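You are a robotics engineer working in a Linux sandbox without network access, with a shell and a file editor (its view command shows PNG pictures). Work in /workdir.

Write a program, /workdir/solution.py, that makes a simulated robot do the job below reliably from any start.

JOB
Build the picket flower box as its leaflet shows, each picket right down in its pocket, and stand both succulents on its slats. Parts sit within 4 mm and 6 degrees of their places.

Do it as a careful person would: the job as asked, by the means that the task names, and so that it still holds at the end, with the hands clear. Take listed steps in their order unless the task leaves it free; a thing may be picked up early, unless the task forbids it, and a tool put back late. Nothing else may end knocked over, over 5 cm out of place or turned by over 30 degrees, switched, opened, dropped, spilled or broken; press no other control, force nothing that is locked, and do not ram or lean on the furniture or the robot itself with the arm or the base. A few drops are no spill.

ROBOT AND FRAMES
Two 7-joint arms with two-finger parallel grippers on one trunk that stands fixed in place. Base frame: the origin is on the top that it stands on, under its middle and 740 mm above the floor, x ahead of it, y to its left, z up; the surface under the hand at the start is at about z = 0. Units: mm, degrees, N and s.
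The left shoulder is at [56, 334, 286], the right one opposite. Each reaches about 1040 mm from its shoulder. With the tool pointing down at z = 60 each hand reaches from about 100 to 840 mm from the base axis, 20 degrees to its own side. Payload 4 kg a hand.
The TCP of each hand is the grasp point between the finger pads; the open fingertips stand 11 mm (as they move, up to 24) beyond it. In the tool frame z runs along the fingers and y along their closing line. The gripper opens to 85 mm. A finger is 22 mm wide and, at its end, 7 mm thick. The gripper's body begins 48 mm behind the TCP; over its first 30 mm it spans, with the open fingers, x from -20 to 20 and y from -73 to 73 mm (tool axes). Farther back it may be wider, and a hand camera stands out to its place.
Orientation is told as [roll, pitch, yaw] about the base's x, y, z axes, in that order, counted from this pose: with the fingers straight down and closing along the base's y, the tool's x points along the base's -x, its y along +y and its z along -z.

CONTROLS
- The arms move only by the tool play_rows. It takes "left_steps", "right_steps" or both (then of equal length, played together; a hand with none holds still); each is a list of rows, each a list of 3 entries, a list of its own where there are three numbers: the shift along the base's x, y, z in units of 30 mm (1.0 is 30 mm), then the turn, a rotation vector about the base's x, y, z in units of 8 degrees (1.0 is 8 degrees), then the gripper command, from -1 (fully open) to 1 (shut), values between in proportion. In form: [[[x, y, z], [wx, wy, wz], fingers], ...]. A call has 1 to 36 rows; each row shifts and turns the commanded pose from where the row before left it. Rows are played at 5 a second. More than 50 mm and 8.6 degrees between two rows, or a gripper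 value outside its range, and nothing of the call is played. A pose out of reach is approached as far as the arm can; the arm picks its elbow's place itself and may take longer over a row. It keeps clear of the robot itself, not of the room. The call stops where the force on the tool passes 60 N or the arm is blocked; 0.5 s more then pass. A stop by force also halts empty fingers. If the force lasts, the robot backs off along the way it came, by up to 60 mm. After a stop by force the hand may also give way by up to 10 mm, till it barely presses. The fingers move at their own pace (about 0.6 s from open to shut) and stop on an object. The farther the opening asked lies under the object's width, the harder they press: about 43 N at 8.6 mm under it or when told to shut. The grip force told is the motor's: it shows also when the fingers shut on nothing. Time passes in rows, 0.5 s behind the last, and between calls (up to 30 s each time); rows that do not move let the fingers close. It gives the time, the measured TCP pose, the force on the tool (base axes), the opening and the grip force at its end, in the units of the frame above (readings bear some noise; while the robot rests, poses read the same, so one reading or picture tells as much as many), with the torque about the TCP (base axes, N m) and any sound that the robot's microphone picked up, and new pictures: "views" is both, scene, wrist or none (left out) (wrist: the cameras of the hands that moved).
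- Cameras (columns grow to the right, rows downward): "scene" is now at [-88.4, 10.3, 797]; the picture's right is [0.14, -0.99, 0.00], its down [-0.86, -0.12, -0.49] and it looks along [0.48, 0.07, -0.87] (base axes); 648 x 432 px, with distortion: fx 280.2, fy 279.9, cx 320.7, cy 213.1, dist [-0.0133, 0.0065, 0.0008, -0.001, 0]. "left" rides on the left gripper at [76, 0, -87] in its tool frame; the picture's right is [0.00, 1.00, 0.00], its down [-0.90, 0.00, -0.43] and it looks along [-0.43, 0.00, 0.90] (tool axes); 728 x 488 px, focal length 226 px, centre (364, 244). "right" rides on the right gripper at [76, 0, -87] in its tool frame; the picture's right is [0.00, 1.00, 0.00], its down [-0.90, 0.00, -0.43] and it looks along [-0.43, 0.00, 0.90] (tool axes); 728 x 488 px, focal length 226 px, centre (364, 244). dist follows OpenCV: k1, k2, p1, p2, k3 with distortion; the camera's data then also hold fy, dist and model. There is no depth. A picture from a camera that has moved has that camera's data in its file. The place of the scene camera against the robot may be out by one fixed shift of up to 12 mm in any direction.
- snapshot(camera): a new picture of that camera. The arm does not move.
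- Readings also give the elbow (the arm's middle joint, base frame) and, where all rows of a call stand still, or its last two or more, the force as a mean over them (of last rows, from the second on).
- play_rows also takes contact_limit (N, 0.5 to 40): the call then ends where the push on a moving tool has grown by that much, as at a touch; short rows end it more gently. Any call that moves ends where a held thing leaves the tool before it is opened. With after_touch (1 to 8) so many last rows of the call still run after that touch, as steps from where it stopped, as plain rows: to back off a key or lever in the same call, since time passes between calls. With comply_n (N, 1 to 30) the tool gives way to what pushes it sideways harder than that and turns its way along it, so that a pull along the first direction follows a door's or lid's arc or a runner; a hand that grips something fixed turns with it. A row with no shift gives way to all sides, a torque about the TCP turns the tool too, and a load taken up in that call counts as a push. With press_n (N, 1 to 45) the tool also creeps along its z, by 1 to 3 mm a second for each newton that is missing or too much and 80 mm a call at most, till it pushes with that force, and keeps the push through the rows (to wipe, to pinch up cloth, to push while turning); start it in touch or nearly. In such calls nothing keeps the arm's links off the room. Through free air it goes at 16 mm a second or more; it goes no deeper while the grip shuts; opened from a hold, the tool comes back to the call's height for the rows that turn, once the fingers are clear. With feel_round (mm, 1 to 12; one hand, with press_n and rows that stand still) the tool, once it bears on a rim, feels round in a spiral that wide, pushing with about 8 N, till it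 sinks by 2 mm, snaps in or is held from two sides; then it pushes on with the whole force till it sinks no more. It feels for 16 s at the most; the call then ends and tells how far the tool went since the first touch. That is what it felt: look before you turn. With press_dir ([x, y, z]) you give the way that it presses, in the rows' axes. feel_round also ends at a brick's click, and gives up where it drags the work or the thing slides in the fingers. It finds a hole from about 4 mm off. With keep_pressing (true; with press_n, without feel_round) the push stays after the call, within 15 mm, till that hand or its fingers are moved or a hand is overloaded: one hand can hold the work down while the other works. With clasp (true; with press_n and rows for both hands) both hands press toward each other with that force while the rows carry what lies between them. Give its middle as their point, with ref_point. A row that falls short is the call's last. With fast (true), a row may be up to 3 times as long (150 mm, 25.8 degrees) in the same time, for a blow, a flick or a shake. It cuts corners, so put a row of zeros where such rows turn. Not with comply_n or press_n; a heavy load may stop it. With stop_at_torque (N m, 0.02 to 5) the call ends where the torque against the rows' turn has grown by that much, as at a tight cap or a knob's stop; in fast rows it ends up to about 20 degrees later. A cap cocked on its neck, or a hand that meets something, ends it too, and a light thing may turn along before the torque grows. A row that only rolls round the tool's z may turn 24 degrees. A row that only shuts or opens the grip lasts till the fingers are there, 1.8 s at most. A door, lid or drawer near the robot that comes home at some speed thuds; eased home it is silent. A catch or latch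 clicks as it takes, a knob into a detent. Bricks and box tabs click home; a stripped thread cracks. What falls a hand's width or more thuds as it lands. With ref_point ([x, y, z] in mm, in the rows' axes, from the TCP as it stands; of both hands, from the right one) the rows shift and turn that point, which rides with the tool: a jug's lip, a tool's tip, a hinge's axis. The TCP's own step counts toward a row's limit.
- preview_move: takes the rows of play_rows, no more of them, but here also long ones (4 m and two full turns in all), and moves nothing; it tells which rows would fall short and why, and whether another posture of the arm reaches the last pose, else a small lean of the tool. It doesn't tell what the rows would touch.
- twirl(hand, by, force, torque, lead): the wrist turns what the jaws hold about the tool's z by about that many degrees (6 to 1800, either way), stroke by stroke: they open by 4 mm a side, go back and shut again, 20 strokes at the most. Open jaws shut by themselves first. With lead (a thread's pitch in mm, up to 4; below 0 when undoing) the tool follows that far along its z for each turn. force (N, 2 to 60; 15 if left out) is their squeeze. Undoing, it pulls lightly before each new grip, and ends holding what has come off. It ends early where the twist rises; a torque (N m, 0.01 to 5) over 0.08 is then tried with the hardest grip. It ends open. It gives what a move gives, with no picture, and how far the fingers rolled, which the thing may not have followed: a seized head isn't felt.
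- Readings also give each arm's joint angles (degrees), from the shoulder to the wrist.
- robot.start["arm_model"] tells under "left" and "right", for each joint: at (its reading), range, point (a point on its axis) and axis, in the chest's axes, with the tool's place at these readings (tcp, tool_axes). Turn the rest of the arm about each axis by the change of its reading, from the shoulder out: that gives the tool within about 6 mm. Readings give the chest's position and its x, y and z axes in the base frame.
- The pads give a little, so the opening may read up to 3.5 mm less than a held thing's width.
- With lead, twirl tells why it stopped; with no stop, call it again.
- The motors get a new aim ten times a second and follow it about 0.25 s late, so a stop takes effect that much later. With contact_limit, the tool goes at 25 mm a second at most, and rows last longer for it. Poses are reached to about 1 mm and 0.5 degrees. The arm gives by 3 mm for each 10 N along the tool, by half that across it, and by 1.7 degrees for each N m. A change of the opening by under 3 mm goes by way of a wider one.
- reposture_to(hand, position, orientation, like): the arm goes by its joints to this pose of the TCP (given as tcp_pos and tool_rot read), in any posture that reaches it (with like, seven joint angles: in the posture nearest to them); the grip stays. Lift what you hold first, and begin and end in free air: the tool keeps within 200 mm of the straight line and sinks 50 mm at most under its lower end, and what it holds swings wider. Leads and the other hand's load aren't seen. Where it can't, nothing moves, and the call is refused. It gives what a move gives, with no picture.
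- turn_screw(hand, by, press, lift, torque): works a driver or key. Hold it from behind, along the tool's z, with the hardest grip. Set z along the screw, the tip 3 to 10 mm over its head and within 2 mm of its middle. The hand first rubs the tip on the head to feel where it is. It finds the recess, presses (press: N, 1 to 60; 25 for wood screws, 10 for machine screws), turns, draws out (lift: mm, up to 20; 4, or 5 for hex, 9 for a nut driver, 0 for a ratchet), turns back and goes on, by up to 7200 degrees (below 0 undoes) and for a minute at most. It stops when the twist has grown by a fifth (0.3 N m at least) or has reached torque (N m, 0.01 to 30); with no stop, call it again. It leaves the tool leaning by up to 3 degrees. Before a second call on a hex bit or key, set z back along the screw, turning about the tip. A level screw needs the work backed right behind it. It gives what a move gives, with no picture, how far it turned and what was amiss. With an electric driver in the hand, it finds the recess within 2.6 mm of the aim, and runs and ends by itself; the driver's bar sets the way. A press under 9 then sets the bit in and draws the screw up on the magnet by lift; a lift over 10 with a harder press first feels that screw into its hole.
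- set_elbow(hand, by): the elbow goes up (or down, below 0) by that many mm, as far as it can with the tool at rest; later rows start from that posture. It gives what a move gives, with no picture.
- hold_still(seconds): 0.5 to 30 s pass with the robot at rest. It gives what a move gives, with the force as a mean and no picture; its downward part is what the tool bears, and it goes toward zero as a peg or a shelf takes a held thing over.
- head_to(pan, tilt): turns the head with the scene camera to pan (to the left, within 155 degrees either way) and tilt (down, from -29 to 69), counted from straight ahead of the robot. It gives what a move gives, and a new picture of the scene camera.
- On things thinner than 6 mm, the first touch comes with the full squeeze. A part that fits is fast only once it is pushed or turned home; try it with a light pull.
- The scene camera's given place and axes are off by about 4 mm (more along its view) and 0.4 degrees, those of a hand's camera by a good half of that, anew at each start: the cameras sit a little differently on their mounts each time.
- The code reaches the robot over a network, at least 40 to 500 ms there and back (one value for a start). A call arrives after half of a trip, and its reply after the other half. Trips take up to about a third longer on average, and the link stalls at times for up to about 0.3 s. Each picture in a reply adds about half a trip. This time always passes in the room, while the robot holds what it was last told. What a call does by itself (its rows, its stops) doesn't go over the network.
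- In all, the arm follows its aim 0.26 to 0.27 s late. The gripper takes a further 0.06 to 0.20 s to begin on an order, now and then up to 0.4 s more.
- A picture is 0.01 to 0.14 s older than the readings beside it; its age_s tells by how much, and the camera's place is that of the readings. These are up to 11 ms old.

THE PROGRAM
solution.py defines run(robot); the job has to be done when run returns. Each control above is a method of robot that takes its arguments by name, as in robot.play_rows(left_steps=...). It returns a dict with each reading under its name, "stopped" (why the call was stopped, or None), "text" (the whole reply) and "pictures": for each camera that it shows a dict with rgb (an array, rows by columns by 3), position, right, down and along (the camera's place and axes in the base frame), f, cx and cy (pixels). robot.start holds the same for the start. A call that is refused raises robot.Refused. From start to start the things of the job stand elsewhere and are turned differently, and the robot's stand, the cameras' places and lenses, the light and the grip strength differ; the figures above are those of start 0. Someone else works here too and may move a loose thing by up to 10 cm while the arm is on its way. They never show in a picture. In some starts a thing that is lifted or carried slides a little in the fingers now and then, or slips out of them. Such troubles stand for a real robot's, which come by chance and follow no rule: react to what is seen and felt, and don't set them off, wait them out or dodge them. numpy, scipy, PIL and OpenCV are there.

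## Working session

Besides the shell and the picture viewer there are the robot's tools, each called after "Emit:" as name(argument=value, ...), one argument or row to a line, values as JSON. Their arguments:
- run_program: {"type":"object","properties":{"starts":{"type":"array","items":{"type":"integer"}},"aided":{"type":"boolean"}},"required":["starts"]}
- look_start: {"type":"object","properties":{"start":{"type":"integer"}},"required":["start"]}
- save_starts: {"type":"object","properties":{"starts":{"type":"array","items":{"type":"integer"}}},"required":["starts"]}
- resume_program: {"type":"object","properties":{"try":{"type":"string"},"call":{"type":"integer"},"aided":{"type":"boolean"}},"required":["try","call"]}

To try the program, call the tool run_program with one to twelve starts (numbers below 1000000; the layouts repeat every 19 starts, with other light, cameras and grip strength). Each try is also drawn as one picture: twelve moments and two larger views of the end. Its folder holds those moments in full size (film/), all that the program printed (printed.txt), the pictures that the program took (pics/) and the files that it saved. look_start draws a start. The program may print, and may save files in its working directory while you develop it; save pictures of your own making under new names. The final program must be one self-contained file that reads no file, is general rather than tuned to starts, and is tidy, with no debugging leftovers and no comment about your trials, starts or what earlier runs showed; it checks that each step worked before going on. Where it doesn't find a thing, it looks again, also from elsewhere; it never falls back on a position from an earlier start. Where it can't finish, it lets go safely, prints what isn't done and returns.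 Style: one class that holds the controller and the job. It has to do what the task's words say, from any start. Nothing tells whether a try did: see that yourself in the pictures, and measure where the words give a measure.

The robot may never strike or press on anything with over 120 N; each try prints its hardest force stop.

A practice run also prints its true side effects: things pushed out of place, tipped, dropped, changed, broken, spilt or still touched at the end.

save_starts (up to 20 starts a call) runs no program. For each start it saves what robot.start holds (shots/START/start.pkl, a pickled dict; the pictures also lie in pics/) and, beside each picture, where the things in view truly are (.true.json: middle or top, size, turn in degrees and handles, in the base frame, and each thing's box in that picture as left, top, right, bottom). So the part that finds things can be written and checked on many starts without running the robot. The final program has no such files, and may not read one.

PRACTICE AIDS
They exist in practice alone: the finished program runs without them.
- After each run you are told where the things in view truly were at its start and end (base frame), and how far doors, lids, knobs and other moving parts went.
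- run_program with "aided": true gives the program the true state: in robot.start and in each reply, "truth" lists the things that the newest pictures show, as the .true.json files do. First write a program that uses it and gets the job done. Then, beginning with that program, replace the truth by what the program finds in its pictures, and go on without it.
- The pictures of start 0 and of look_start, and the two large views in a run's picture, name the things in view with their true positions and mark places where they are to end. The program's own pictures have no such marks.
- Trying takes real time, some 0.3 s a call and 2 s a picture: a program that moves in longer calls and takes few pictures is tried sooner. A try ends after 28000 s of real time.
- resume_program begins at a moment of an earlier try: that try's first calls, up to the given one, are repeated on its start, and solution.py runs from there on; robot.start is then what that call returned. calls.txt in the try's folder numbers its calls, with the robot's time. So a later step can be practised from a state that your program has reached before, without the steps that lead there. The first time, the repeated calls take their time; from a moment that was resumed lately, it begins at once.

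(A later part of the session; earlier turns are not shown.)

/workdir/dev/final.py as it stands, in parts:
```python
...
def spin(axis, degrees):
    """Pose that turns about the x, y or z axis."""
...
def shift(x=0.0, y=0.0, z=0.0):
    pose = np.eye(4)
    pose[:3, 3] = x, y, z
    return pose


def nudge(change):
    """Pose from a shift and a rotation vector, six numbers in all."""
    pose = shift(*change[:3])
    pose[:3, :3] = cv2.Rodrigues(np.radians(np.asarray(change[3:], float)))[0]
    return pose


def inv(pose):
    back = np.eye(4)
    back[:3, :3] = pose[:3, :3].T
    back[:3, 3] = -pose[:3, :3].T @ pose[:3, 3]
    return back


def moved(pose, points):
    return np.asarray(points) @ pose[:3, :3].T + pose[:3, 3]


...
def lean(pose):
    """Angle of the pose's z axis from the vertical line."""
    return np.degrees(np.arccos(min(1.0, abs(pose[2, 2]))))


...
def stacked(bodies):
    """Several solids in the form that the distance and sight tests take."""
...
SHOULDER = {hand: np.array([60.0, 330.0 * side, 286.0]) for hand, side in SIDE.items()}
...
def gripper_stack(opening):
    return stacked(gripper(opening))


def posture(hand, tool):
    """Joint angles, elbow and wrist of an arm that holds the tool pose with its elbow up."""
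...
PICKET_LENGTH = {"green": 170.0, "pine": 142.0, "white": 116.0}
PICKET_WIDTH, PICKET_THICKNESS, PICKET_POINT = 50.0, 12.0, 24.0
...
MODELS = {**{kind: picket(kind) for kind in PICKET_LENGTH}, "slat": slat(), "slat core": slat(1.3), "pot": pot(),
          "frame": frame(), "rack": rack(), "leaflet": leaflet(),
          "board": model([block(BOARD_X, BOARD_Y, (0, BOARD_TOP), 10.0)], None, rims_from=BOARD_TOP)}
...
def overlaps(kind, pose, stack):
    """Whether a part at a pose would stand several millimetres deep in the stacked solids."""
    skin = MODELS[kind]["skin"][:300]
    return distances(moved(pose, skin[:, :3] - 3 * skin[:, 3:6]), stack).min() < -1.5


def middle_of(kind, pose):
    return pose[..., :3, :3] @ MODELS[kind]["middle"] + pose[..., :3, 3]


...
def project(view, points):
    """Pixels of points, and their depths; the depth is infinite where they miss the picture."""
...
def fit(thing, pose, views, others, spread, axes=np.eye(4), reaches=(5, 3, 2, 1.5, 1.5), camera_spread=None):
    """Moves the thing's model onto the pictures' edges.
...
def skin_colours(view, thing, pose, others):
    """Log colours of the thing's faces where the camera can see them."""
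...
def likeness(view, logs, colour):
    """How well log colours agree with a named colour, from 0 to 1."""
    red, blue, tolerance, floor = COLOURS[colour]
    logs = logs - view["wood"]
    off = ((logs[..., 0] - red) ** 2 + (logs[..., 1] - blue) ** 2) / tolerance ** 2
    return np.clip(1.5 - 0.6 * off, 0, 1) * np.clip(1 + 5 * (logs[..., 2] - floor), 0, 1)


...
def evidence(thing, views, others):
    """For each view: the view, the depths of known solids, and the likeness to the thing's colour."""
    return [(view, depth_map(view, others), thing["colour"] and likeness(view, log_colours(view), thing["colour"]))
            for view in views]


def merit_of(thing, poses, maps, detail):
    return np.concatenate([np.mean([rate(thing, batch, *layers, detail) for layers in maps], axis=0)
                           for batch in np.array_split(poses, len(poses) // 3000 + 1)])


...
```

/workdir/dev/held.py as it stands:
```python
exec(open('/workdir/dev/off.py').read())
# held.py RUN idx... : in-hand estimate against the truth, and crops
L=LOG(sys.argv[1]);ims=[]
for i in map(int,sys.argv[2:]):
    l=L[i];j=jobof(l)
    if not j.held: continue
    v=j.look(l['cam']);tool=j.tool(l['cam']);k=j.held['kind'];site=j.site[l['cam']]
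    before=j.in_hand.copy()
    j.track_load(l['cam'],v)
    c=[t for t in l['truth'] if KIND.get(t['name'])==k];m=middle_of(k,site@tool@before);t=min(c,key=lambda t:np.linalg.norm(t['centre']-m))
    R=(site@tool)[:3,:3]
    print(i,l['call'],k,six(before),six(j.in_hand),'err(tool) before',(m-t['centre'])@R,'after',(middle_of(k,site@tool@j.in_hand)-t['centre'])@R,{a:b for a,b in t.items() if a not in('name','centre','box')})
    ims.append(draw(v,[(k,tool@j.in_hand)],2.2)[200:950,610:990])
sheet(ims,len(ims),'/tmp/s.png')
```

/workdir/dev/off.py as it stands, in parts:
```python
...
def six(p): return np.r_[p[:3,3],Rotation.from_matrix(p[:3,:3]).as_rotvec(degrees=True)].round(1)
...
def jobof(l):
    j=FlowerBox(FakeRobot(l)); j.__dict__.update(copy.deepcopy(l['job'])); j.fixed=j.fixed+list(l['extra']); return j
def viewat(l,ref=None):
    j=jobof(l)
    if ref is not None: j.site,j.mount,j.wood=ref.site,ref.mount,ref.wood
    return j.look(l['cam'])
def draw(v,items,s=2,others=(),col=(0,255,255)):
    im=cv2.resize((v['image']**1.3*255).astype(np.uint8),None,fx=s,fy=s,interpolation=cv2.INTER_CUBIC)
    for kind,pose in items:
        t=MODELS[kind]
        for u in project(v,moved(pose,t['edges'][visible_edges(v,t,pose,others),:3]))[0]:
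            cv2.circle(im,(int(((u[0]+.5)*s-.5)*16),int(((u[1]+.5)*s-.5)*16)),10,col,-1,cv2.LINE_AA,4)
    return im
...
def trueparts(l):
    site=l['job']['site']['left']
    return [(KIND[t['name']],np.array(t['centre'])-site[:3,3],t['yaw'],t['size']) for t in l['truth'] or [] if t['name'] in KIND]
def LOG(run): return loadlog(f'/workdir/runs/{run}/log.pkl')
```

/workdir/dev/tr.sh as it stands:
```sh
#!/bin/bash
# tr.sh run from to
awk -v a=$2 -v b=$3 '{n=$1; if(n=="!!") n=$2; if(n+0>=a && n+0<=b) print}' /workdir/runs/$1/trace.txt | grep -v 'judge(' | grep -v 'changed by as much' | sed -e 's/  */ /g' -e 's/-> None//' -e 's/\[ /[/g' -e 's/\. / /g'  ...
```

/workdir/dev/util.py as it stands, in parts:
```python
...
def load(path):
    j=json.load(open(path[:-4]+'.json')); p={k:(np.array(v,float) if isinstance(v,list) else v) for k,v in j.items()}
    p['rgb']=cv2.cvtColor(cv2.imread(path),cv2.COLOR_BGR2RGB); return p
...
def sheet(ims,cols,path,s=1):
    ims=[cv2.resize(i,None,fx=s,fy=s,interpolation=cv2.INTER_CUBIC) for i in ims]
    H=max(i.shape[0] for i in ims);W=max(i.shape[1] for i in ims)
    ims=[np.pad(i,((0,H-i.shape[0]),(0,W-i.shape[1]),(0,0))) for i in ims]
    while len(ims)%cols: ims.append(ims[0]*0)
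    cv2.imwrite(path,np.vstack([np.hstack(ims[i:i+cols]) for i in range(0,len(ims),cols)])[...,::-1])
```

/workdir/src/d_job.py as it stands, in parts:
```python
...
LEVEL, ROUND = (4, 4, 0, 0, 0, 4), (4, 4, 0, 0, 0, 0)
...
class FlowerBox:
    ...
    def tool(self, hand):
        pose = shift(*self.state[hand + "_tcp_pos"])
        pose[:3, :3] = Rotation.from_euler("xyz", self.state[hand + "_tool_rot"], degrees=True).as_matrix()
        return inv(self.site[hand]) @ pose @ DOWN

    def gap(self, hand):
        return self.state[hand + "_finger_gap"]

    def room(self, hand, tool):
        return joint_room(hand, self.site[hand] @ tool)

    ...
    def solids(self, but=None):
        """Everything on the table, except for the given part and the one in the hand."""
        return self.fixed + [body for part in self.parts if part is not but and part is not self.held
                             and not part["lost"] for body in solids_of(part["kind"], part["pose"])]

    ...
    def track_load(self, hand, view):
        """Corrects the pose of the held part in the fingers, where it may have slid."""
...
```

View /tmp/s.png

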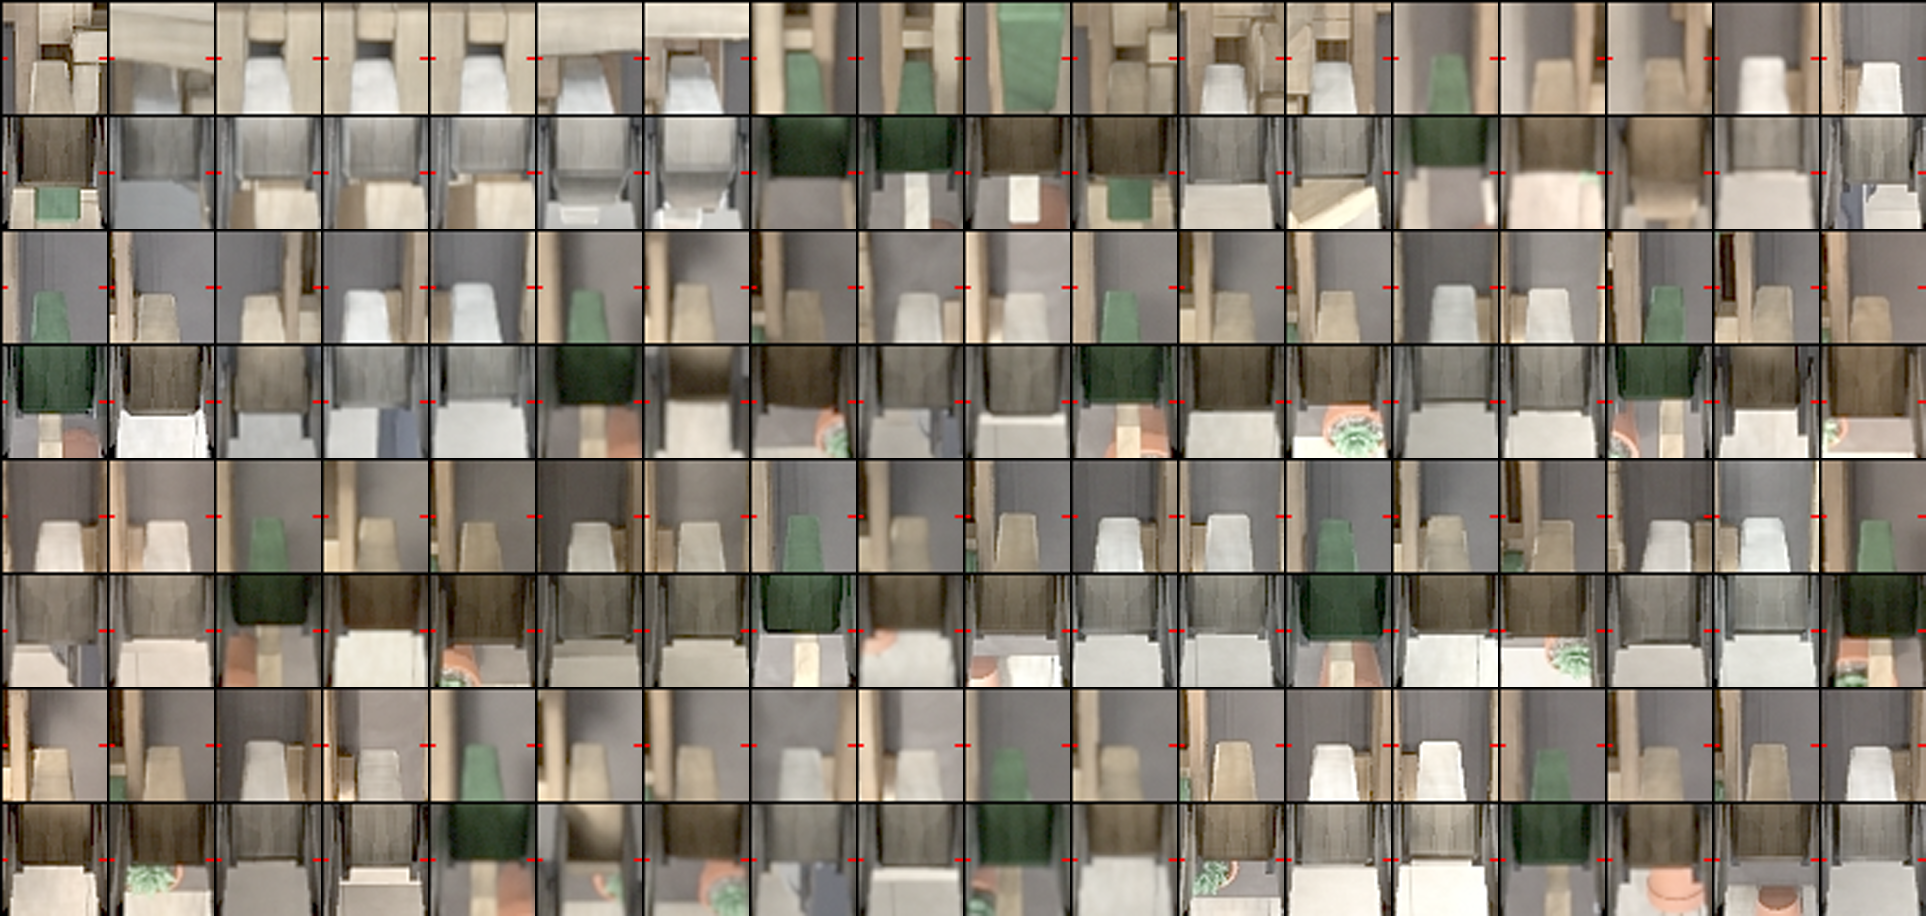

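```bash
cd /workdir && cat > /tmp/pe.py <<'E'
def picket_ends(kind, pose, view, tool):
    """Pose of a picket held by its faces, from the rows in which its foot, shoulder and point show.

    The camera sees such a picket edge-on, along the picture's middle column. The foot stands against
    a plain ground; at the point, which lies in the gripper's soft shadow, only sharp steps count.
    """
    length, half = PICKET_LENGTH[kind], PICKET_WIDTH / 2 * np.sign((inv(tool) @ pose)[0, 0])
    marks = moved(inv(tool) @ pose, [(half, 0, 0), (half, 0, length - PICKET_POINT), (0, 0, length),
                                     (-half, 0, length - PICKET_POINT)])
    shifts = np.array([(x, 0, z) for x in np.arange(-7, 7.1, 0.5) for z in np.arange(-8, 28, 0.5)])
    swings = np.arange(-12, 12.01, 0.12)
    turns = np.array([shift(z=6) @ spin("y", swing) @ shift(z=-6) for swing in swings])
    points = marks @ turns[:, :3, :3].transpose(0, 2, 1) + turns[:, None, :3, 3] + shifts[:, None, None]
    foot, shoulder, point, beyond = np.moveaxis(project(view, moved(tool, points))[0][..., 1], -1, 0)
    column = project(view, moved(tool, marks))[0][:, 0].mean()
    rows = np.arange(0, len(view["image"]), 0.25, dtype=np.float32)
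    grid = np.dstack(np.meshgrid(column + np.arange(-2.5, 3), rows)).astype(np.float32)
    profile = cv2.remap(view["image"], grid, None, cv2.INTER_CUBIC, borderMode=cv2.BORDER_REPLICATE).mean(1)
    fine, medium, coarse = (4 * gaussian_filter1d(profile, blur, axis=0, order=1) for blur in (3.2, 8, 14))
    contrast = np.sqrt(np.clip((fine * medium).sum(1), 0, None))
    step = np.clip(np.linalg.norm(fine, axis=1) - 1.2 * np.linalg.norm(coarse, axis=1), 0, None)
    strength = step / (step + P['sat']) * np.where(medium.sum(1) > 0, 1, P['neg'])
    crossed = np.cumsum(np.clip(step / 0.012 - 1, 0, 1) * (step >= np.roll(step, 1)) * (step > np.roll(step, -1)))
    merit = P['foot'] * np.interp(foot, rows, contrast / (contrast + P['fs'])) + np.interp(np.maximum(point, beyond), rows, strength) \
        + P['sh'] * np.interp(shoulder, rows, step / (step + 0.015)) \
        - P['cr'] * np.clip(np.interp(point - 2, rows, crossed) - np.interp(shoulder + 3, rows, crossed), 0, 1) \
        - (np.abs(shifts) @ (P['x'], 0, P['z']) + 0.15 * np.clip(-1.5 - shifts[:, 2], 0, None))[:, None] - P['sw'] * np.abs(swings)
    i, j = np.unravel_index(merit.argmax(), merit.shape)
    return tool @ shift(*shifts[i]) @ turns[j] @ inv(tool) @ pose
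E
cat > /tmp/a.py <<'E'
exec(open('/workdir/dev/off.py').read())
old=picket_ends
exec(open('/tmp/pe.py').read())
S=[s for s in pickle.load(open('/tmp/strips.pkl','rb')) if not s['name'].startswith('007')]
def bad(s):
    r,i=s['name'].split(':');i=int(i)
    return (r=='009_start18' and i>=84)
S=[s for s in S if not bad(s) and (s['n']<3 or s['n']%3==0)]
for s in S: s['view']['image']=np.sqrt(s['view']['image']/np.float32(255))
def ev(f,show=True):
    E=[]
    for s in S:
        p=f(s['kind'],s['in_hand'],s['view'],np.eye(4));e=middle_of(s['kind'],p)-s['true'];t=lean(s['tool']@p)-s['tilt'];E.append((e[0],e[2],t))
        if show and (abs(e[0])>2.2 or abs(e[2])>2.5 or abs(t)>2): print(' ',s['name'],s['n'],s['kind'],'prior',middle_of(s['kind'],s['in_hand'])-s['true'],'err',e,'tilt %.1f true %d grip %.0f'%(lean(s['tool']@p),s['tilt'],lean(s['tool'])))
    E=np.array(E);print(len(E),np.round(E.mean(0),2).tolist(),np.round(E.std(0),2).tolist(),np.round(np.abs(E).max(0),1))
ev(old)
P=dict(sat=.02,neg=.6,foot=3,fs=.04,sh=.3,cr=.5,x=.08,z=.02,sw=.08)
ev(picket_ends)
E
time python /tmp/a.py
```

```text
  008_start0:46 1 pine prior [ 0.8 -0.1 -5.5] err [ 0.9 -0.1 -5.5] tilt 0.1 true 1 grip 11
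  008_start0:47 2 pine prior [ 1.7  0.  -5.5] err [ 1.7  0.  -5.5] tilt 0.1 true 1 grip 11
  008_start0:48 3 pine prior [ 0.7  0.3 -6. ] err [ 0.8  0.3 -6. ] tilt 0.1 true 1 grip 11
  008_start0:51 6 pine prior [ 0.8  0.  -4.9] err [ 0.8  0.  -4.9] tilt 0.2 true 1 grip 11
  008_start0:54 9 pine prior [ 1.9  0.5 -5.1] err [ 1.9  0.5 -5.1] tilt 0.1 true 1 grip 11
  008_start0:57 12 pine prior [ 1.5  0.3 -5. ] err [ 1.5  0.3 -5.4] tilt 0.2 true 1 grip 11
  008_start0:60 15 pine prior [ 2.   0.7 -4.7] err [ 2.5  0.7 -3.2] tilt 1.0 true 0 grip 12
  009_start12:34 0 pine prior [ 0.7 -0.1  0.4] err [-2.3 -0.1  0.4] tilt 0.2 true 0 grip 0
  009_start14:18 0 green prior [-1.  0. -0.] err [-2.4  0.   1.6] tilt 0.3 true 0 grip 0
  009_start18:43 0 white prior [-1.1  0.3  0.6] err [-5.7  0.3  4.2] tilt 2.9 true 1 grip 0
  009_start18:44 1 white prior [-5.7 -0.2  3.2] err [-5.6 -0.2  4. ] tilt 0.1 true 2 grip 3
  009_start18:45 2 white prior [-5.1  0.7  3.7] err [-5.1  0.7  3.7] tilt 0.2 true 2 grip 3
  009_start18:46 3 white prior [-5.4  0.8  4.3] err [-5.4  0.8  4.3] tilt 0.1 true 2 grip 3
  009_start18:49 6 white prior [-5.8  0.2  4.6] err [-5.8  0.2  4.6] tilt 0.1 true 2 grip 3
  009_start18:52 9 white prior [-5.8  1.6  3.7] err [-6.   1.6  3.2] tilt 0.1 true 3 grip 4
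  009_start18:55 12 white prior [-6.1  1.4  3.4] err [-6.2  1.4  3.4] tilt 0.1 true 3 grip 4
  009_start18:82 0 white prior [4.2 0.1 2.2] err [3.1 0.1 1. ] tilt 0.3 true 5 grip 0
  009_start18:83 1 white prior [ 4.1 -0.1  1.4] err [ 3.9 -0.1  0.2] tilt 0.7 true 5 grip 0
137 [-0.64, -0.3, -0.0] [1.51, 1.7, 0.86] [6.2 6.  4.7]
  008_start1:30 0 green prior [ 1.8  0.6 -8.9] err [ 0.7  0.6 -2.9] tilt 0.7 true 0 grip 0
  008_start2:86 0 white prior [ -0.    0.1 -12.6] err [-1.6  0.1  5.4] tilt 1.0 true 1 grip 0
  009_start12:34 0 pine prior [ 0.7 -0.1  0.4] err [-2.3 -0.1  0.4] tilt 0.2 true 0 grip 0
  009_start18:44 1 white prior [-5.7 -0.2  3.2] err [-3.4 -0.2  1.9] tilt 3.7 true 2 grip 3
  009_start18:45 2 white prior [-5.1  0.7  3.7] err [-3.2  0.7  2.4] tilt 3.9 true 2 grip 3
  009_start18:46 3 white prior [-5.4  0.8  4.3] err [-3.9  0.8  3. ] tilt 4.0 true 2 grip 3
  009_start18:49 6 white prior [-5.8  0.2  4.6] err [-4.2  0.2  3.4] tilt 4.3 true 2 grip 3
  009_start18:52 9 white prior [-5.8  1.6  3.7] err [-3.4  1.6  4.9] tilt 4.1 true 3 grip 4
  009_start18:55 12 white prior [-6.1  1.4  3.4] err [-3.6  1.4  5.2] tilt 4.3 true 3 grip 4
  009_start18:82 0 white prior [4.2 0.1 2.2] err [3.7 0.1 1.2] tilt 1.1 true 5 grip 0
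  009_start18:83 1 white prior [ 4.1 -0.1  1.4] err [ 3.7 -0.1  1.9] tilt 1.1 true 5 grip 0
  009_start2:26 0 pine prior [ -1.1  -0.7 -20.4] err [-1.1 -0.7  5.1] tilt 0.1 true 1 grip 0
  009_start2:47 0 white prior [-1.5  0.3 -6.4] err [-2.2  0.3  3.6] tilt 1.4 true 1 grip 0
137 [-0.53, -0.02, 0.18] [1.07, 1.44, 0.7] [4.2 5.4 3.9]
real	0m49.896s
user	0m45.993s
sys	0m3.768s
```

```bash
cd /workdir && dev/tr.sh 009_start12 400 520 200 | grep -v 'travel(' | grep -v 'track_frame' | cut -c1-170 | head -24; echo; dev/tr.sh 009_start16 420 530 200 | grep -v 'travel(' | grep -v 'track_frame' | cut -c1-170 | tail -14;  echo; dev/tr.sh 009_start7 505 550 200 | grep -v 'travel(' | grep -v 'track_frame' | grep -v is_seated| cut -c1-170 | tail -12
```

```text
 400 release(left, 30.00)  
 402 inspect([<white [-29.3 -98.3 22 0 0 -180 ] S seated>], left)  
 405 is_seated(<white [-29.3 -98.3 22 0 0 -180 ] S seated>, [view59]) -> True 
405 fill(seat(white [29.3 -98.3 22 ]))  
 405 pick(move(right <white [-13.6 -205.1 12 -0.2 0.5 89.8] S> cost 54 grip [0 0 94 -180 0 0] open 30/30 to [29.3 -98.3 22 0 0 0 ])) -> True gap 12.0
 410 confirm(<white [-13.6 -205.1 12 -0.2 0.5 89.8] S>, [view60]) -> True <white [-14.1 -204.8 12 -0.1 -0.2 90.1] S>
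 410 spot(white, [view60], [[arr, [1.50, 1.50, 0, 1.50, 1.50, 0.70]]], <white [-13.6 -205.1 12 -0.2 0.5 89.8] S>) -> <white [-14.1 -204.8 12 -0.1 -0.2 90.1] S> 
 414 put(right, seat(white [29.3 -98.3 22 ]), [29.3 -98.3 22 0 0 0 ]) -> True 
 417 track_load(right, view61)  [-0.5 -0.1 94.2 -180 0 -0.8]
 418 sink( 55.00, 5.00, 5) -> 56.60 off [-0.3 -1.3] F [-1.0, 0.5, -0.4] T [0.0, 0.0, -0.01]
 420 sink( 47.00, 3.00, 4) -> 47.30 off [0.4 -1.6] F [-0.3, 0.0, -0.1] T [0.0, -0.02, 0.01]
 424 sink( 36.00, 1.20, 5) -> 35.90 off [-0.1 0.6] F [-0.6, 0.2, -0.5] T [0.03, 0.01, 0.0]
 425 sink( 5, 5.00, 12) -> 5.00 off [-0.4 0 ] F [0.3, 0.1, 0.0] T [0.0, -0.01, 0.0]
 426 sink( -9, 1.20, 4) -> 0.50 off [-0.4 0 ] F [0.4, -0.3, 0.7] T [0.02, -0.01, 0.01]
 427 release(right, 30.00)  
 429 inspect([<white [29.3 -98.3 22 0 0 0 ] S seated>], right)  
 432 is_seated(<white [29.3 -98.3 22 0 0 0 ] S seated>, [view62]) -> True 
432 fill(seat(pot [0 40 80]))  cpu3
 432 pick(move(right <pot [51.7 -278.5 12 0 0 0 ] R> cost 45 grip [0 0 52.6 -180 0 0 ] open 74/74 to [0 40 80 0 0 0])) -> True gap 56.4
 435 confirm(<pot [51.7 -278.5 12 0 0 0 ] R>, [view63]) -> True <pot [52 -277.3 12 0 0 0 ] R>
 435 spot(pot, [view63], [[arr, [4, 4, 0, 0, 0, 0]], [arr, [4, 4, 0, 0, 0, 0]], [arr, [4, 4, 0, 0, 0, 4]]], <pot [51.7 -278.5 12 0 0 0 ] R>) -> <pot [52 -277.3 12 0 0 0 ]
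 438 put(right, seat(pot [0 40 80]), [0 40 80 0 0 0]) -> True 
 441 track_load(right, view64)  [0.1 -0.3 60.4 180 0 0 ]
 442 sink( -9, 1.20, 4) -> 0.17 off [0.2 0 ] F [-0.6, 0.1, 0.1] T [-0.04, -0.01, 0.02]

 !! 519 play_rows ['stops so far: 4']
 !! 520 play_rows ["right hand out of reach, approached as far as the arm can: row 4 (row 4: the arm would meet the robot's body; short by 6.0 mm and 0.0 degrees)", 'stop
 520 recover()  
 !! 521 play_rows ['stops so far: 4']
 !! 522 play_rows ['stops so far: 4']
 522 detour(<pot [-131.7 -329.3 18.6 -112.7 2.7 137.6] L>, seat(pot [0 -40 80])) -> move(right <pot [-131.7 -329.3 18.6 -112.7 2.7 137.6] L> cost 110 grip [45.6 0 -26.3 0
 522 pick(move(right <pot [-131.7 -329.3 18.6 -112.7 2.7 137.6] L> cost 110 grip [45.6 0 -26.3 0 -60 0 ] open 74/74 to [9.3 -320 30.6 -114 0 139.3])) RAISED the arm was s
 !! 523 play_rows ['stops so far: 4']
 !! 524 play_rows ["right hand out of reach, approached as far as the arm can: row 2 (row 2: the arm would meet the robot's body; short by 12.0 mm and 0.0 degrees)", 'sto
 524 recover()  
 !! 525 play_rows ['stops so far: 5']
 !! 526 play_rows ['stops so far: 5']
 !! 527 play_rows ['stops so far: 5']
 !! 528 play_rows ['stops so far: 5']

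545 fill(seat(green [68.8 0 22 ]))  
545 fill(seat(green [-68.8 0 22 ]))  
545 fill(seat(pine [68.8 -58.6 22 ]))  
545 fill(seat(pine [-68.8 -58.6 22 ]))  
545 fill(seat(pine [68.8 58.6 22 ]))  
545 fill(seat(pine [-68.8 58.6 22 ]))  
545 fill(seat(white [-29.3 98.3 22 ]))  
545 fill(seat(white [29.3 98.3 22 ]))  
545 fill(seat(white [-29.3 -98.3 22 ]))  
545 fill(seat(white [29.3 -98.3 22 ]))  
545 fill(seat(pot [0 40 80]))  
545 fill(seat(pot [0 -40 80]))  
```

```bash
cd /workdir && cat > /tmp/a.py <<'E'
exec(open('/workdir/dev/off.py').read())
ims=[]
for run,call in (('009_start16',347),('009_start7',422),('009_start12',318)):
    L=LOG(run);i=[k for k,l in enumerate(L) if l['call']==call][0];l=L[i];j=jobof(l);v=viewat(l);tool=j.tool(l['cam'])
    part=min([p for p in j.parts if not p['seat']],key=lambda p:np.linalg.norm(middle_of(p['kind'],p['pose'])[:2]-tool[:2,3]));k=part['kind']
    print(run,i,six(part['pose']),middle_of(k,part['pose']),[t for t in trueparts(l) if t[0]==k and np.linalg.norm(t[1][:2]-tool[:2,3])<100])
    th=MODELS[k];others=j.solids(part);maps=evidence(th,[v],others);seed=part['seed'] if k!='pot' else part['pose']
    p,su,se=fit(th,seed,[v],others,part['spread'],reaches=(4,3,2,1.5));print(six(p),su,se,merit_of(th,p[None],maps,400),likeness(v,skin_colours(v,th,p,others),th['colour']).mean(),overlaps(k,p,stacked(others)))
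    ims.append(draw(v,[(k,p)],2)[200:800,450:1000])
sheet(ims,3,'/tmp/s.png')
E
python /tmp/a.py
```

```text
009_start16 46 [  63.6 -379.4   18.6   61.9   60.1  -75.7] [  62.6 -414.6   25.7] [('pot', array([  60.4, -417.3,   26. ]), -4.0, [57.0, 57.0, 71.0])]
[  62.4 -378.9   18.6   62.    60.1  -75.7] 0.8421052631578947 0.5428571428571428 [0.4] nan False
009_start7 50 [ 114.1 -381.3   18.6   59.3   61.7  -72.4] [ 115.6 -416.5   25.7] [('pot', array([ 115.8, -418.3,   26. ]), -162.0, [57.0, 57.0, 71.0])]
[ 113.4 -380.5   18.6   59.8   61.5  -73. ] 0.9736842105263158 0.5428571428571428 [0.4] nan False
009_start12 45 [ -71.8 -205.    12.    -0.1    0.2   90.2] [ -71.7 -204.8   70. ] [('white', array([ -71.1, -203.4,   70. ]), -90.0, [50.0, 12.0, 116.0]), ('white', array([ -13.1, -203.4,   70. ]), -90.0, [50.0, 12.0, 116.0])]
[ -70.7 -204.2   12.     0.2   -0.3   90.1] 0.8701298701298701 0.8953488372093024 [0.3] 0.43269488 False/tmp/a.py:8: RuntimeWarning: Mean of empty slice.
  p,su,se=fit(th,seed,[v],others,part['spread'],reaches=(4,3,2,1.5));print(six(p),su,se,merit_of(th,p[None],maps,400),likeness(v,skin_colours(v,th,p,others),th['colour']).mean(),overlaps(k,p,stacked(others)))
numpy/_core/_methods.py:144: RuntimeWarning: invalid value encountered in divide
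  ret = ret.dtype.type(ret / rcount)
```

View /tmp/s.png

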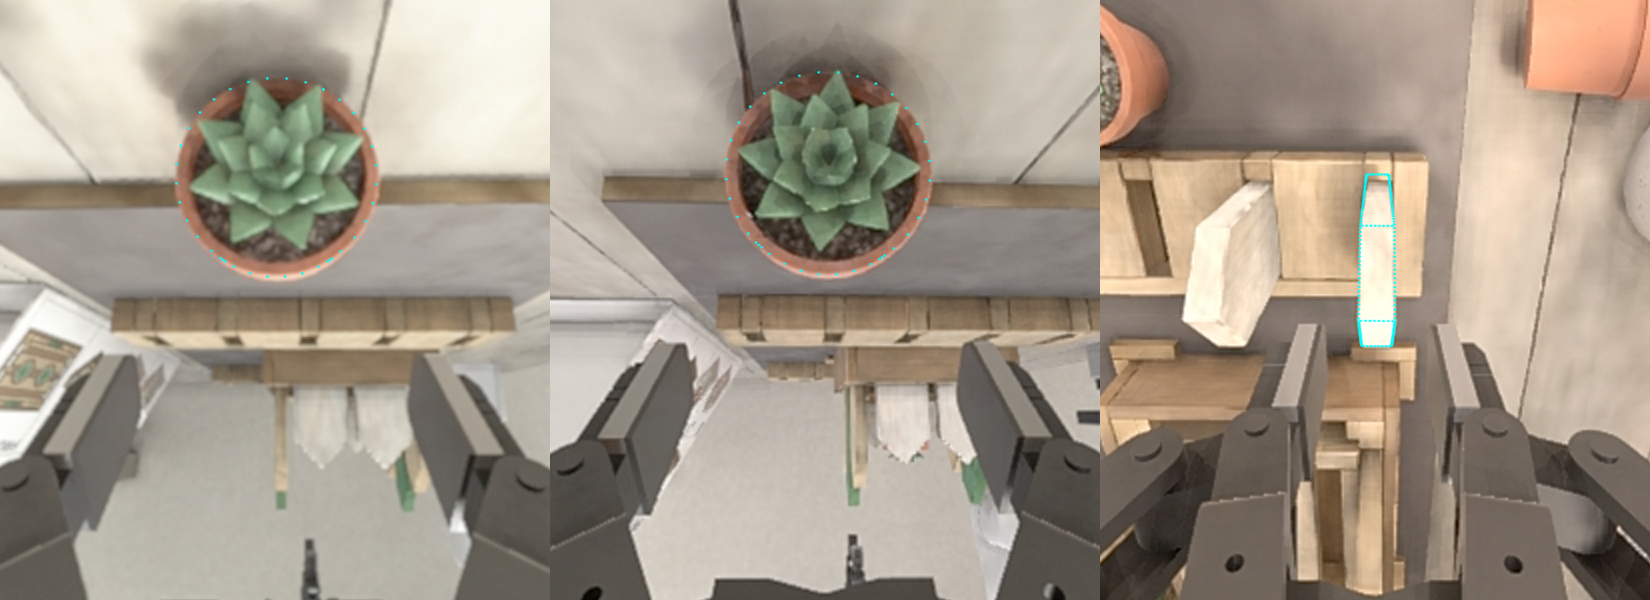

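```bash
cd /workdir && dev/tr.sh 009_start12 448 475 300 | grep -v 'track_frame' | grep -v 'stops so far: [0-9]*.\]$' | cut -c1-260 | head -14; echo; dev/tr.sh 009_start16 395 530 300 | grep -v 'track_frame' | grep -v 'spot('| grep -v "\['stops so far" | tail -42 | head -24 | cut -c1-230;  echo; dev/tr.sh 009_start7 505 545 200 | grep -E 'put\(|track_load|sink|pick|confirm' | cut -c1-200 | tail -12; grep 'judge(pot' runs/009_start7/trace.txt | tail -4
```

```text
 448 is_seated(<pot [0 40 80 0 0 0] R seated>, [view65]) -> True 
448 fill(seat(pot [0 -40 80])) RAISED a succulent could not be put in its place
 448 detour(<pot [-139.3 -292.3 18.6 112.1 3.8 -136.9] L>, seat(pot [0 -40 80])) -> move(right <pot [-139.3 -292.3 18.6 112.1 3.8 -136.9] L> cost 122 grip [45.6 0 -26.3 0 -60 0 ] open 74/74 to [-1 -345 30.6 -89.2 36.9 108.9]) cpu4
 448 pick(move(right <pot [-139.3 -292.3 18.6 112.1 3.8 -136.9] L> cost 122 grip [45.6 0 -26.3 0 -60 0 ] open 74/74 to [-1 -345 30.6 -89.2 36.9 108.9])) RAISED the arm fell short of its aim
 448 travel(right, [-190.7 -295.8 94.2 167 5.7 -63.1], 74.20) RAISED the arm fell short of its aim
 !! 450 play_rows ["right hand out of reach, approached as far as the arm can: row 24 (row 24: the arm would meet the robot's body; short by 21.0 mm and 0.0 degrees)"]
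 450 recover()  
 452 detour(<pot [-139.3 -292.3 18.6 112.1 3.8 -136.9] L>, seat(pot [0 -40 80])) -> move(right <pot [-139.3 -292.3 18.6 112.1 3.8 -136.9] L> cost 122 grip [45.6 0 -26.3 0 -60 0 ] open 74/74 to [-1 -345 30.6 -89.2 36.9 108.9]) cpu4
 452 pick(move(right <pot [-139.3 -292.3 18.6 112.1 3.8 -136.9] L> cost 122 grip [45.6 0 -26.3 0 -60 0 ] open 74/74 to [-1 -345 30.6 -89.2 36.9 108.9])) RAISED the arm fell short of its aim
 452 travel(right, [-190.7 -295.8 94.2 167 5.7 -63.1], 74.20) RAISED the arm fell short of its aim
 !! 454 play_rows ["right hand out of reach, approached as far as the arm can: row 7 (row 7: the arm would meet the robot's body; short by 18.0 mm and 0.0 degrees)"]
 454 recover()  
 454 detour(<pot [-139.3 -292.3 18.6 112.1 3.8 -136.9] L>, seat(pot [0 -40 80])) -> move(right <pot [-139.3 -292.3 18.6 112.1 3.8 -136.9] L> cost 122 grip [45.6 0 -26.3 0 -60 0 ] open 74/74 to [-1 -345 30.6 -89.2 36.9 108.9]) cpu4
 454 pick(move(right <pot [-139.3 -292.3 18.6 112.1 3.8 -136.9] L> cost 122 grip [45.6 0 -26.3 0 -60 0 ] open 74/74 to [-1 -345 30.6 -89.2 36.9 108.9])) RAISED the arm fell short of its aim

 492 recover()  
 494 detour(<pot [-131.7 -329.3 18.6 -112.7 2.7 137.6] L>, seat(pot [0 -40 80])) -> move(right <pot [-131.7 -329.3 18.6 -112.7 2.7 137.6] L> cost 110 grip [45.6 0 -26.3 0 -60 0 ] open 74/74 to [9.3 -320 30.6 -114 0 139.3]) cpu4
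 494 pick(move(right <pot [-131.7 -329.3 18.6 -112.7 2.7 137.6] L> cost 110 grip [45.6 0 -26.3 0 -60 0 ] open 74/74 to [9.3 -320 30.6 -114 0 139.3])) RAISED the arm fell short of its aim
 494 travel(right, [-183.2 -326.8 94.2 -167.4 4 63.3], 74.20) RAISED the arm fell short of its aim
 !! 496 play_rows ["right hand out of reach, approached as far as the arm can: row 4 (row 4: the arm would meet the robot's body; short by 8.0 mm and 0.0 degrees)", 'stops so far: 1']
 496 recover()  
 498 detour(<pot [-131.7 -329.3 18.6 -112.7 2.7 137.6] L>, seat(pot [0 -40 80])) -> move(right <pot [-131.7 -329.3 18.6 -112.7 2.7 137.6] L> cost 110 grip [45.6 0 -26.3 0 -60 0 ] open 74/74 to [9.3 -320 30.6 -114 0 139.3]) cpu4
 498 pick(move(right <pot [-131.7 -329.3 18.6 -112.7 2.7 137.6] L> cost 110 grip [45.6 0 -26.3 0 -60 0 ] open 74/74 to [9.3 -320 30.6 -114 0 139.3])) RAISED the arm was stopped: stopped in row 3 (right hand): the arm was blocked (
 498 travel(right, [-183.2 -326.8 94.2 -167.4 4 63.3], 74.20) RAISED the arm was stopped: stopped in row 3 (right hand): the arm was blocked (arm near the robot's body); the commanded pose is now the measured one
 !! 500 play_rows ["right hand out of reach, approached as far as the arm can: row 2 (row 2: the arm would meet the robot's body; short by 8.0 mm and 0.0 degrees)", 'stops so far: 2', "stopped in row 3 (right hand): the arm was bl
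 500 recover()  
 502 detour(<pot [-131.7 -329.3 18.6 -112.7 2.7 137.6] L>, seat(pot [0 -40 80])) -> move(right <pot [-131.7 -329.3 18.6 -112.7 2.7 137.6] L> cost 110 grip [45.6 0 -26.3 0 -60 0 ] open 74/74 to [9.3 -320 30.6 -114 0 139.3]) cpu4
 502 pick(move(right <pot [-131.7 -329.3 18.6 -112.7 2.7 137.6] L> cost 110 grip [45.6 0 -26.3 0 -60 0 ] open 74/74 to [9.3 -320 30.6 -114 0 139.3])) RAISED the arm was stopped: stopped in row 5 (right hand): the arm was blocked (
 502 travel(right, [-183.2 -326.8 94.2 -167.4 4 63.3], 74.20) RAISED the arm was stopped: stopped in row 5 (right hand): the arm was blocked (arm near the robot's body); the commanded pose is now the measured one
 !! 504 play_rows ["right hand out of reach, approached as far as the arm can: row 5 (row 5: the arm would meet the robot's body; short by 7.0 mm and 0.0 degrees)", 'stops so far: 3', "stopped in row 5 (right hand): the arm was bl
 504 recover()  
 506 detour(<pot [-131.7 -329.3 18.6 -112.7 2.7 137.6] L>, seat(pot [0 -40 80])) -> move(right <pot [-131.7 -329.3 18.6 -112.7 2.7 137.6] L> cost 110 grip [45.6 0 -26.3 0 -60 0 ] open 74/74 to [9.3 -320 30.6 -114 0 139.3]) cpu4
 506 pick(move(right <pot [-131.7 -329.3 18.6 -112.7 2.7 137.6] L> cost 110 grip [45.6 0 -26.3 0 -60 0 ] open 74/74 to [9.3 -320 30.6 -114 0 139.3])) RAISED the arm fell short of its aim
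 506 travel(right, [-183.2 -326.8 94.2 -167.4 4 63.3], 74.20) RAISED the arm fell short of its aim
 !! 508 play_rows ["right hand out of reach, approached as far as the arm can: row 2 (row 2: the arm would meet the robot's body; short by 11.0 mm and 0.0 degrees)", 'stops so far: 3']
 508 recover() RAISED the arm fell short of its aim
 !! 510 play_rows ["right hand out of reach, approached as far as the arm can: row 5 (row 5: the arm would meet the robot's body; short by 4.0 mm and 0.0 degrees)", 'stops so far: 3']
 510 detour(<pot [-131.7 -329.3 18.6 -112.7 2.7 137.6] L>, seat(pot [0 -40 80])) -> move(right <pot [-131.7 -329.3 18.6 -112.7 2.7 137.6] L> cost 110 grip [45.6 0 -26.3 0 -60 0 ] open 74/74 to [9.3 -320 30.6 -114 0 139.3]) cpu4
 510 pick(move(right <pot [-131.7 -329.3 18.6 -112.7 2.7 137.6] L> cost 110 grip [45.6 0 -26.3 0 -60 0 ] open 74/74 to [9.3 -320 30.6 -114 0 139.3])) RAISED the arm fell short of its aim

 510 pick(move(right <pot [114.3 -381 18.6 59.7 61.5 -73 ] L> cost 129 grip [-26.3 0 45.6 -173.9 0 -46.6] open 74/65 to [0 -40 80 0 0 0])) -> True gap 55.2
 513 confirm(<pot [114.3 -381 18.6 59.7 61.5 -73 ] L>, [view80]) -> True <pot [113.8 -380 18.6 60.1 61.3 -73.4] L>
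 518 put(right, seat(pot [0 -40 80]), [0 -40 80 0 0 0]) -> True 
 521 track_load(right, view81)  [-34.6 0 51.3 -173.6 0 -47.7]
 523 sink( -9, 1.20, 4) -> -8.27 off [2 -0.8] F [0.2, 0.0, -0.7] T [-0.02, 0.02, -0.02]
 527 track_load(right, view82)  [-34.3 0.2 50.6 -173.4 -0.1 -48.1]
 530 sink( -9, 1.20, 4) -> -7.93 off [-0.1 0.8] F [0.3, -0.6, -2.0] T [0.02, 0.01, 0.0]
      judge(pot [84]) [  0.2 -40.   80.    0.    0.    0. ] 0.89
    judge(pot [85]) [ -0.  -39.8  80.    0.    0.    0. ] 0.00
    judge(pot [85]) [-0.6 40.6 80.   0.   0.   0. ] 1.43
    judge(pot [86]) [  0.1 -39.7  80.    0.    0.    0. ] 0.89
```

```bash
cd /workdir && python dev/held.py 009_start7 81 82 | cut -c1-200; cat > /tmp/a.py <<'E'
exec(open('/workdir/dev/off.py').read())
ims=[]
L=LOG('009_start7')
l=L[81];j=jobof(l);v=viewat(l);tool=j.tool('right');p0=tool@j.in_hand;j.track_load('right',v)
ims+=[draw(v,[('pot',p0)],2.5)[300:900,600:1220],draw(v,[('pot',tool@j.in_hand)],2.5)[300:900,600:1220]]
l=L[84];j=jobof(l);v=viewat(l);part=[p for p in j.parts if p['kind']=='pot' and p['pose'][1,3]<0][0]
print([t for t in trueparts(l) if t[0]=='pot'])
for s in ((0,0),(3,0),(-3,0),(0,3),(0,-3),(5,0)):
    p,su,se=fit(MODELS['pot'],shift(*s)@part['seat']['pose'],[v],j.solids(part),ROUND,reaches=(4,3,2,1.5));print(s,six(p),su,se)
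c=project(v,np.array([[0,-40,120.]]))[0][0]*5
ims.append(draw(v,[('pot',part['seat']['pose'])],5,j.solids(part))[int(c[1])-300:int(c[1])+300,int(c[0])-300:int(c[0])+300])
sheet(ims,3,'/tmp/s.png')
for run in ('009_start12','009_start16'):
    l=LOG(run)[-1];j=jobof(l);t=j.site['right']@j.tool('right')
    pts=moved(t,gripper_stack(74)['points']);d=np.hypot(*(pts[:,:2]-SHOULDER['right'][:2]).T);print(run,six(t),d.min(),pts[d.argmin()],moved(inv(t),pts[d.argmin()]),l['st']['right_joint angles'])
E
python /tmp/a.py; grep -h "robot's body" runs/009_start1[26]/calls.txt | head -3 | cut -c1-300; tail -5 runs/009_start12/calls.txt | cut -c1-250
```

```text
81 521 pot [ -26.3    0.    45.6 -173.8   -0.   -46.7] [ -34.6    0.    51.3 -173.6   -0.   -47.7] err(tool) before [-1.3  0.3  2.5] after [-9.3  0.3  8.4] {'size': [57.0, 57.0, 71.0], 'yaw': -34.0, '
82 527 pot [ -34.6    0.    51.3 -173.6   -0.   -47.7] [ -34.3    0.2   50.6 -173.4   -0.1  -48.1] err(tool) before [-9.2 -0.   8.3] after [-8.8  0.1  7.7] {'size': [57.0, 57.0, 71.0], 'yaw': -34.0, '
[('pot', array([ -1.2,  40.6, 116. ]), -163.0, [57.0, 57.0, 71.0]), ('pot', array([  3.8, -40.4, 116. ]), -34.0, [57.0, 57.0, 71.0])]
(0, 0) [  0.2 -40.1  80.    0.    0.    0. ] 0.6444444444444445 0.4411764705882353
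(3, 0) [  3.9 -39.3  80.    0.    0.    0. ] 0.9772727272727273 0.43137254901960786
(-3, 0) [ -2.5 -40.1  80.    0.    0.    0. ] 0.6444444444444445 0.4368932038834951
(0, 3) [ -0.2 -37.9  80.    0.    0.    0. ] 0.6136363636363636 0.4444444444444444
(0, -3) [  1.2 -42.9  80.    0.    0.    0. ] 0.5909090909090909 0.42718446601941745
(5, 0) [  4.  -39.3  80.    0.    0.    0. ] 0.9772727272727273 0.43137254901960786
505 1326.9 s play_rows
506 1330.1 s play_rows
507 1332.3 s play_rows
508 1336.1 s play_rows
509 1336.2 s snapshotTraceback (most recent call last):
  File "/tmp/a.py", line 12, in <module>
    sheet(ims,3,'/tmp/s.png')
    ~~~~~^^^^^^^^^^^^^^^^^^^^
  File "/workdir/dev/util.py", line 33, in sheet
    ims=[cv2.resize(i,None,fx=s,fy=s,interpolation=cv2.INTER_CUBIC) for i in ims]
         ~~~~~~~~~~^^^^^^^^^^^^^^^^^^^^^^^^^^^^^^^^^^^^^^^^^^^^^^^^
cv2.error: OpenCV(4.12.0) /io/opencv/modules/imgproc/src/resize.cpp:4208: error: (-215:Assertion failed) !ssize.empty() in function 'resize'
```

View /tmp/s.png

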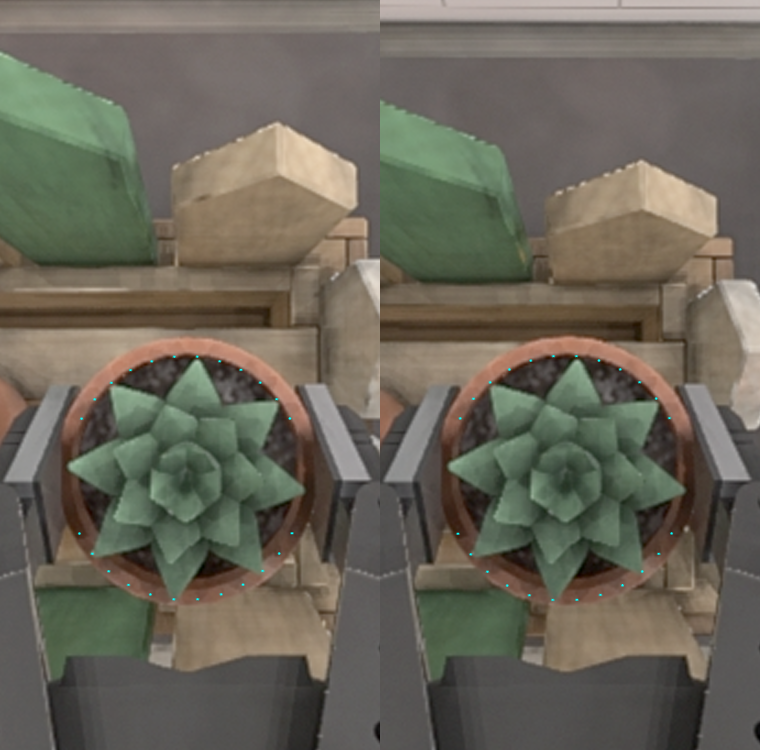

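```bash
cd /workdir && cat > /tmp/a.py <<'E'
exec(open('/workdir/dev/off.py').read())
for run in ('009_start12','009_start16','009_start14'):
    l=LOG(run)[-1];j=jobof(l);t=j.site['right']@j.tool('right')
    pts=moved(t,gripper_stack(74)['points']);d=np.hypot(*(pts[:,:2]-SHOULDER['right'][:2]).T);print(run,six(t),d.min(),pts[d.argmin()],moved(inv(t),pts[d.argmin()]),l['st']['right_joint angles'])
    print('axis dist',[np.round(np.hypot(*(moved(t,(0,0,-z))[:2]-SHOULDER['right'][:2]))) for z in (0,50,100,150,200,250,310)],posture('right',t)[0],j.room('right',j.tool('right')))
for site,tool in (((315,-100),[-190.7,-295.8,94.2,167,5.7,-63.1]),((265,50),[-183.2,-326.8,94.2,-167.4,4,63.3])):
    t=shift(*site)@nudge(tool);pts=moved(t,gripper_stack(74)['points']);d=np.hypot(*(pts[:,:2]-SHOULDER['right'][:2]).T);print(six(t),d.min(),pts[d.argmin()],moved(inv(t),pts[d.argmin()]))
    print('axis dist',[np.round(np.hypot(*(moved(t,(0,0,-z))[:2]-SHOULDER['right'][:2]))) for z in (0,50,100,150,200,250,310)],posture('right',t)[0])
# least distance to the own column in all poses that were reached
import glob
rows=[]
for d in glob.glob('/workdir/runs/00[89]_start*'):
    for l in pickle.load(open(d+'/log.pkl','rb')):
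        if l['cam']=='scene':continue
        h=l['cam'];j=jobof(l);t=j.site[h]@j.tool(h);pts=moved(t,gripper_stack(round(j.gap(h)))['points']);pts=pts[pts[:,2]<340]
        if len(pts): rows.append((round(np.hypot(*(pts[:,:2]-SHOULDER[h][:2]).T).min()),round(np.hypot(*(t[:2,3]-SHOULDER[h][:2]))),d[14:]))
print(sorted(rows)[:8])
E
python /tmp/a.py; dev/tr.sh 009_start14 365 395 300 | grep -E 'pick|put|detour' | cut -c1-250
```

```text
009_start12 [ 338.8 -541.2  340.7 -179.8    0.3   -0.5] 300.0881985799589 [ 324.6 -471.5  422.6] [-14.  -69.9 -81.8] [-19.3, 5.1, 20.4, 95.2, -2.1, 79.9, 39.8]
axis dist [np.float64(350.0), np.float64(350.0), np.float64(350.0), np.float64(349.0), np.float64(349.0), np.float64(349.0), np.float64(349.0)] [-37.4   5.4   0.   94.6  -0.3  79.9  37.3] 32.14546208859903
009_start16 [ 340.1 -390.6  340.6 -179.9   -0.3    0.2] 247.07826653248952 [ 299.4 -391.1  520.7] [ -41.   -0. -180.] [1.7, -3.5, 13.3, 103.6, 0.8, 79.9, 11.6]
axis dist [np.float64(287.0), np.float64(287.0), np.float64(287.0), np.float64(287.0), np.float64(287.0), np.float64(287.0), np.float64(287.0)] [-12.3  -3.    0.  103.3  -0.1  79.8  12.5] 32.1628370143808
009_start14 [ 339.8 -488.6  339.4  180.     0.2    0. ] 280.10151021158254 [ 325.7 -418.7  421.2] [-14.  -69.9 -81.8] [-12.3, 1.3, 18.0, 99.3, -0.4, 79.5, 30.4]
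axis dist [np.float64(322.0), np.float64(322.0), np.float64(322.0), np.float64(322.0), np.float64(322.0), np.float64(322.0), np.float64(322.0)] [-29.5   1.7   0.   98.9  -0.   79.4  29.6] 32.577385413874595
[ 124.3 -395.8   94.2  167.     5.7  -63.1] 48.923806768531435 [ 103.1 -353.1   90.1] [-11.  -44.   15.1]
axis dist [np.float64(92.0), np.float64(116.0), np.float64(144.0), np.float64(174.0), np.float64(204.0), np.float64(236.0), np.float64(274.0)] [-10.9  33.3   0.  138.9  13.   49.    2.6]
[  81.8 -276.8   94.2 -167.4    4.    63.3] 10.231624678298886 [  61.5 -319.9   90.1] [-11.   44.   15.1]
axis dist [np.float64(57.0), np.float64(75.0), np.float64(101.0), np.float64(130.0), np.float64(161.0), np.float64(192.0), np.float64(231.0)] [ 10.8  32.6   0.  146.7 -13.4  42.1  -0.2]
[(57, 94, '009_start16'), (93, 153, '009_start18'), (104, 180, '009_start18'), (110, 208, '009_start14'), (119, 186, '009_start12'), (119, 186, '009_start12'), (120, 186, '009_start12'), (120, 186, '009_start12')]
 369 detour(<pot [-122.4 -194.8 18.6 -97.5 26.9 119.1] L>, seat(pot [0 -40 80])) -> move(left <pot [-122.4 -194.8 18.6 -97.5 26.9 119.1] L> cost 102 grip [50.8 0 -13.6 0 -75 0 ] open 74/74 to [-1 -295 30.6 89.2 36.9 -108.9]) cpu3
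 369 pick(move(left <pot [-122.4 -194.8 18.6 -97.5 26.9 119.1] L> cost 102 grip [50.8 0 -13.6 0 -75 0 ] open 74/74 to [-1 -295 30.6 89.2 36.9 -108.9])) -> True gap 55.6
 379 put(left, seat(pot [-1 -295 30.6]), [-1 -295 30.6 89.2 36.9 -108.9]) -> True 
 387 pick(move(right <pot [-2.6 -294.2 30.6 87.4 38.8 -106.8] L> cost 146 grip [0 0 52.6 -23.5 178.5 0 ] open 74/74 to [0 -40 80 0 0 135])) -> True gap 56.1
```

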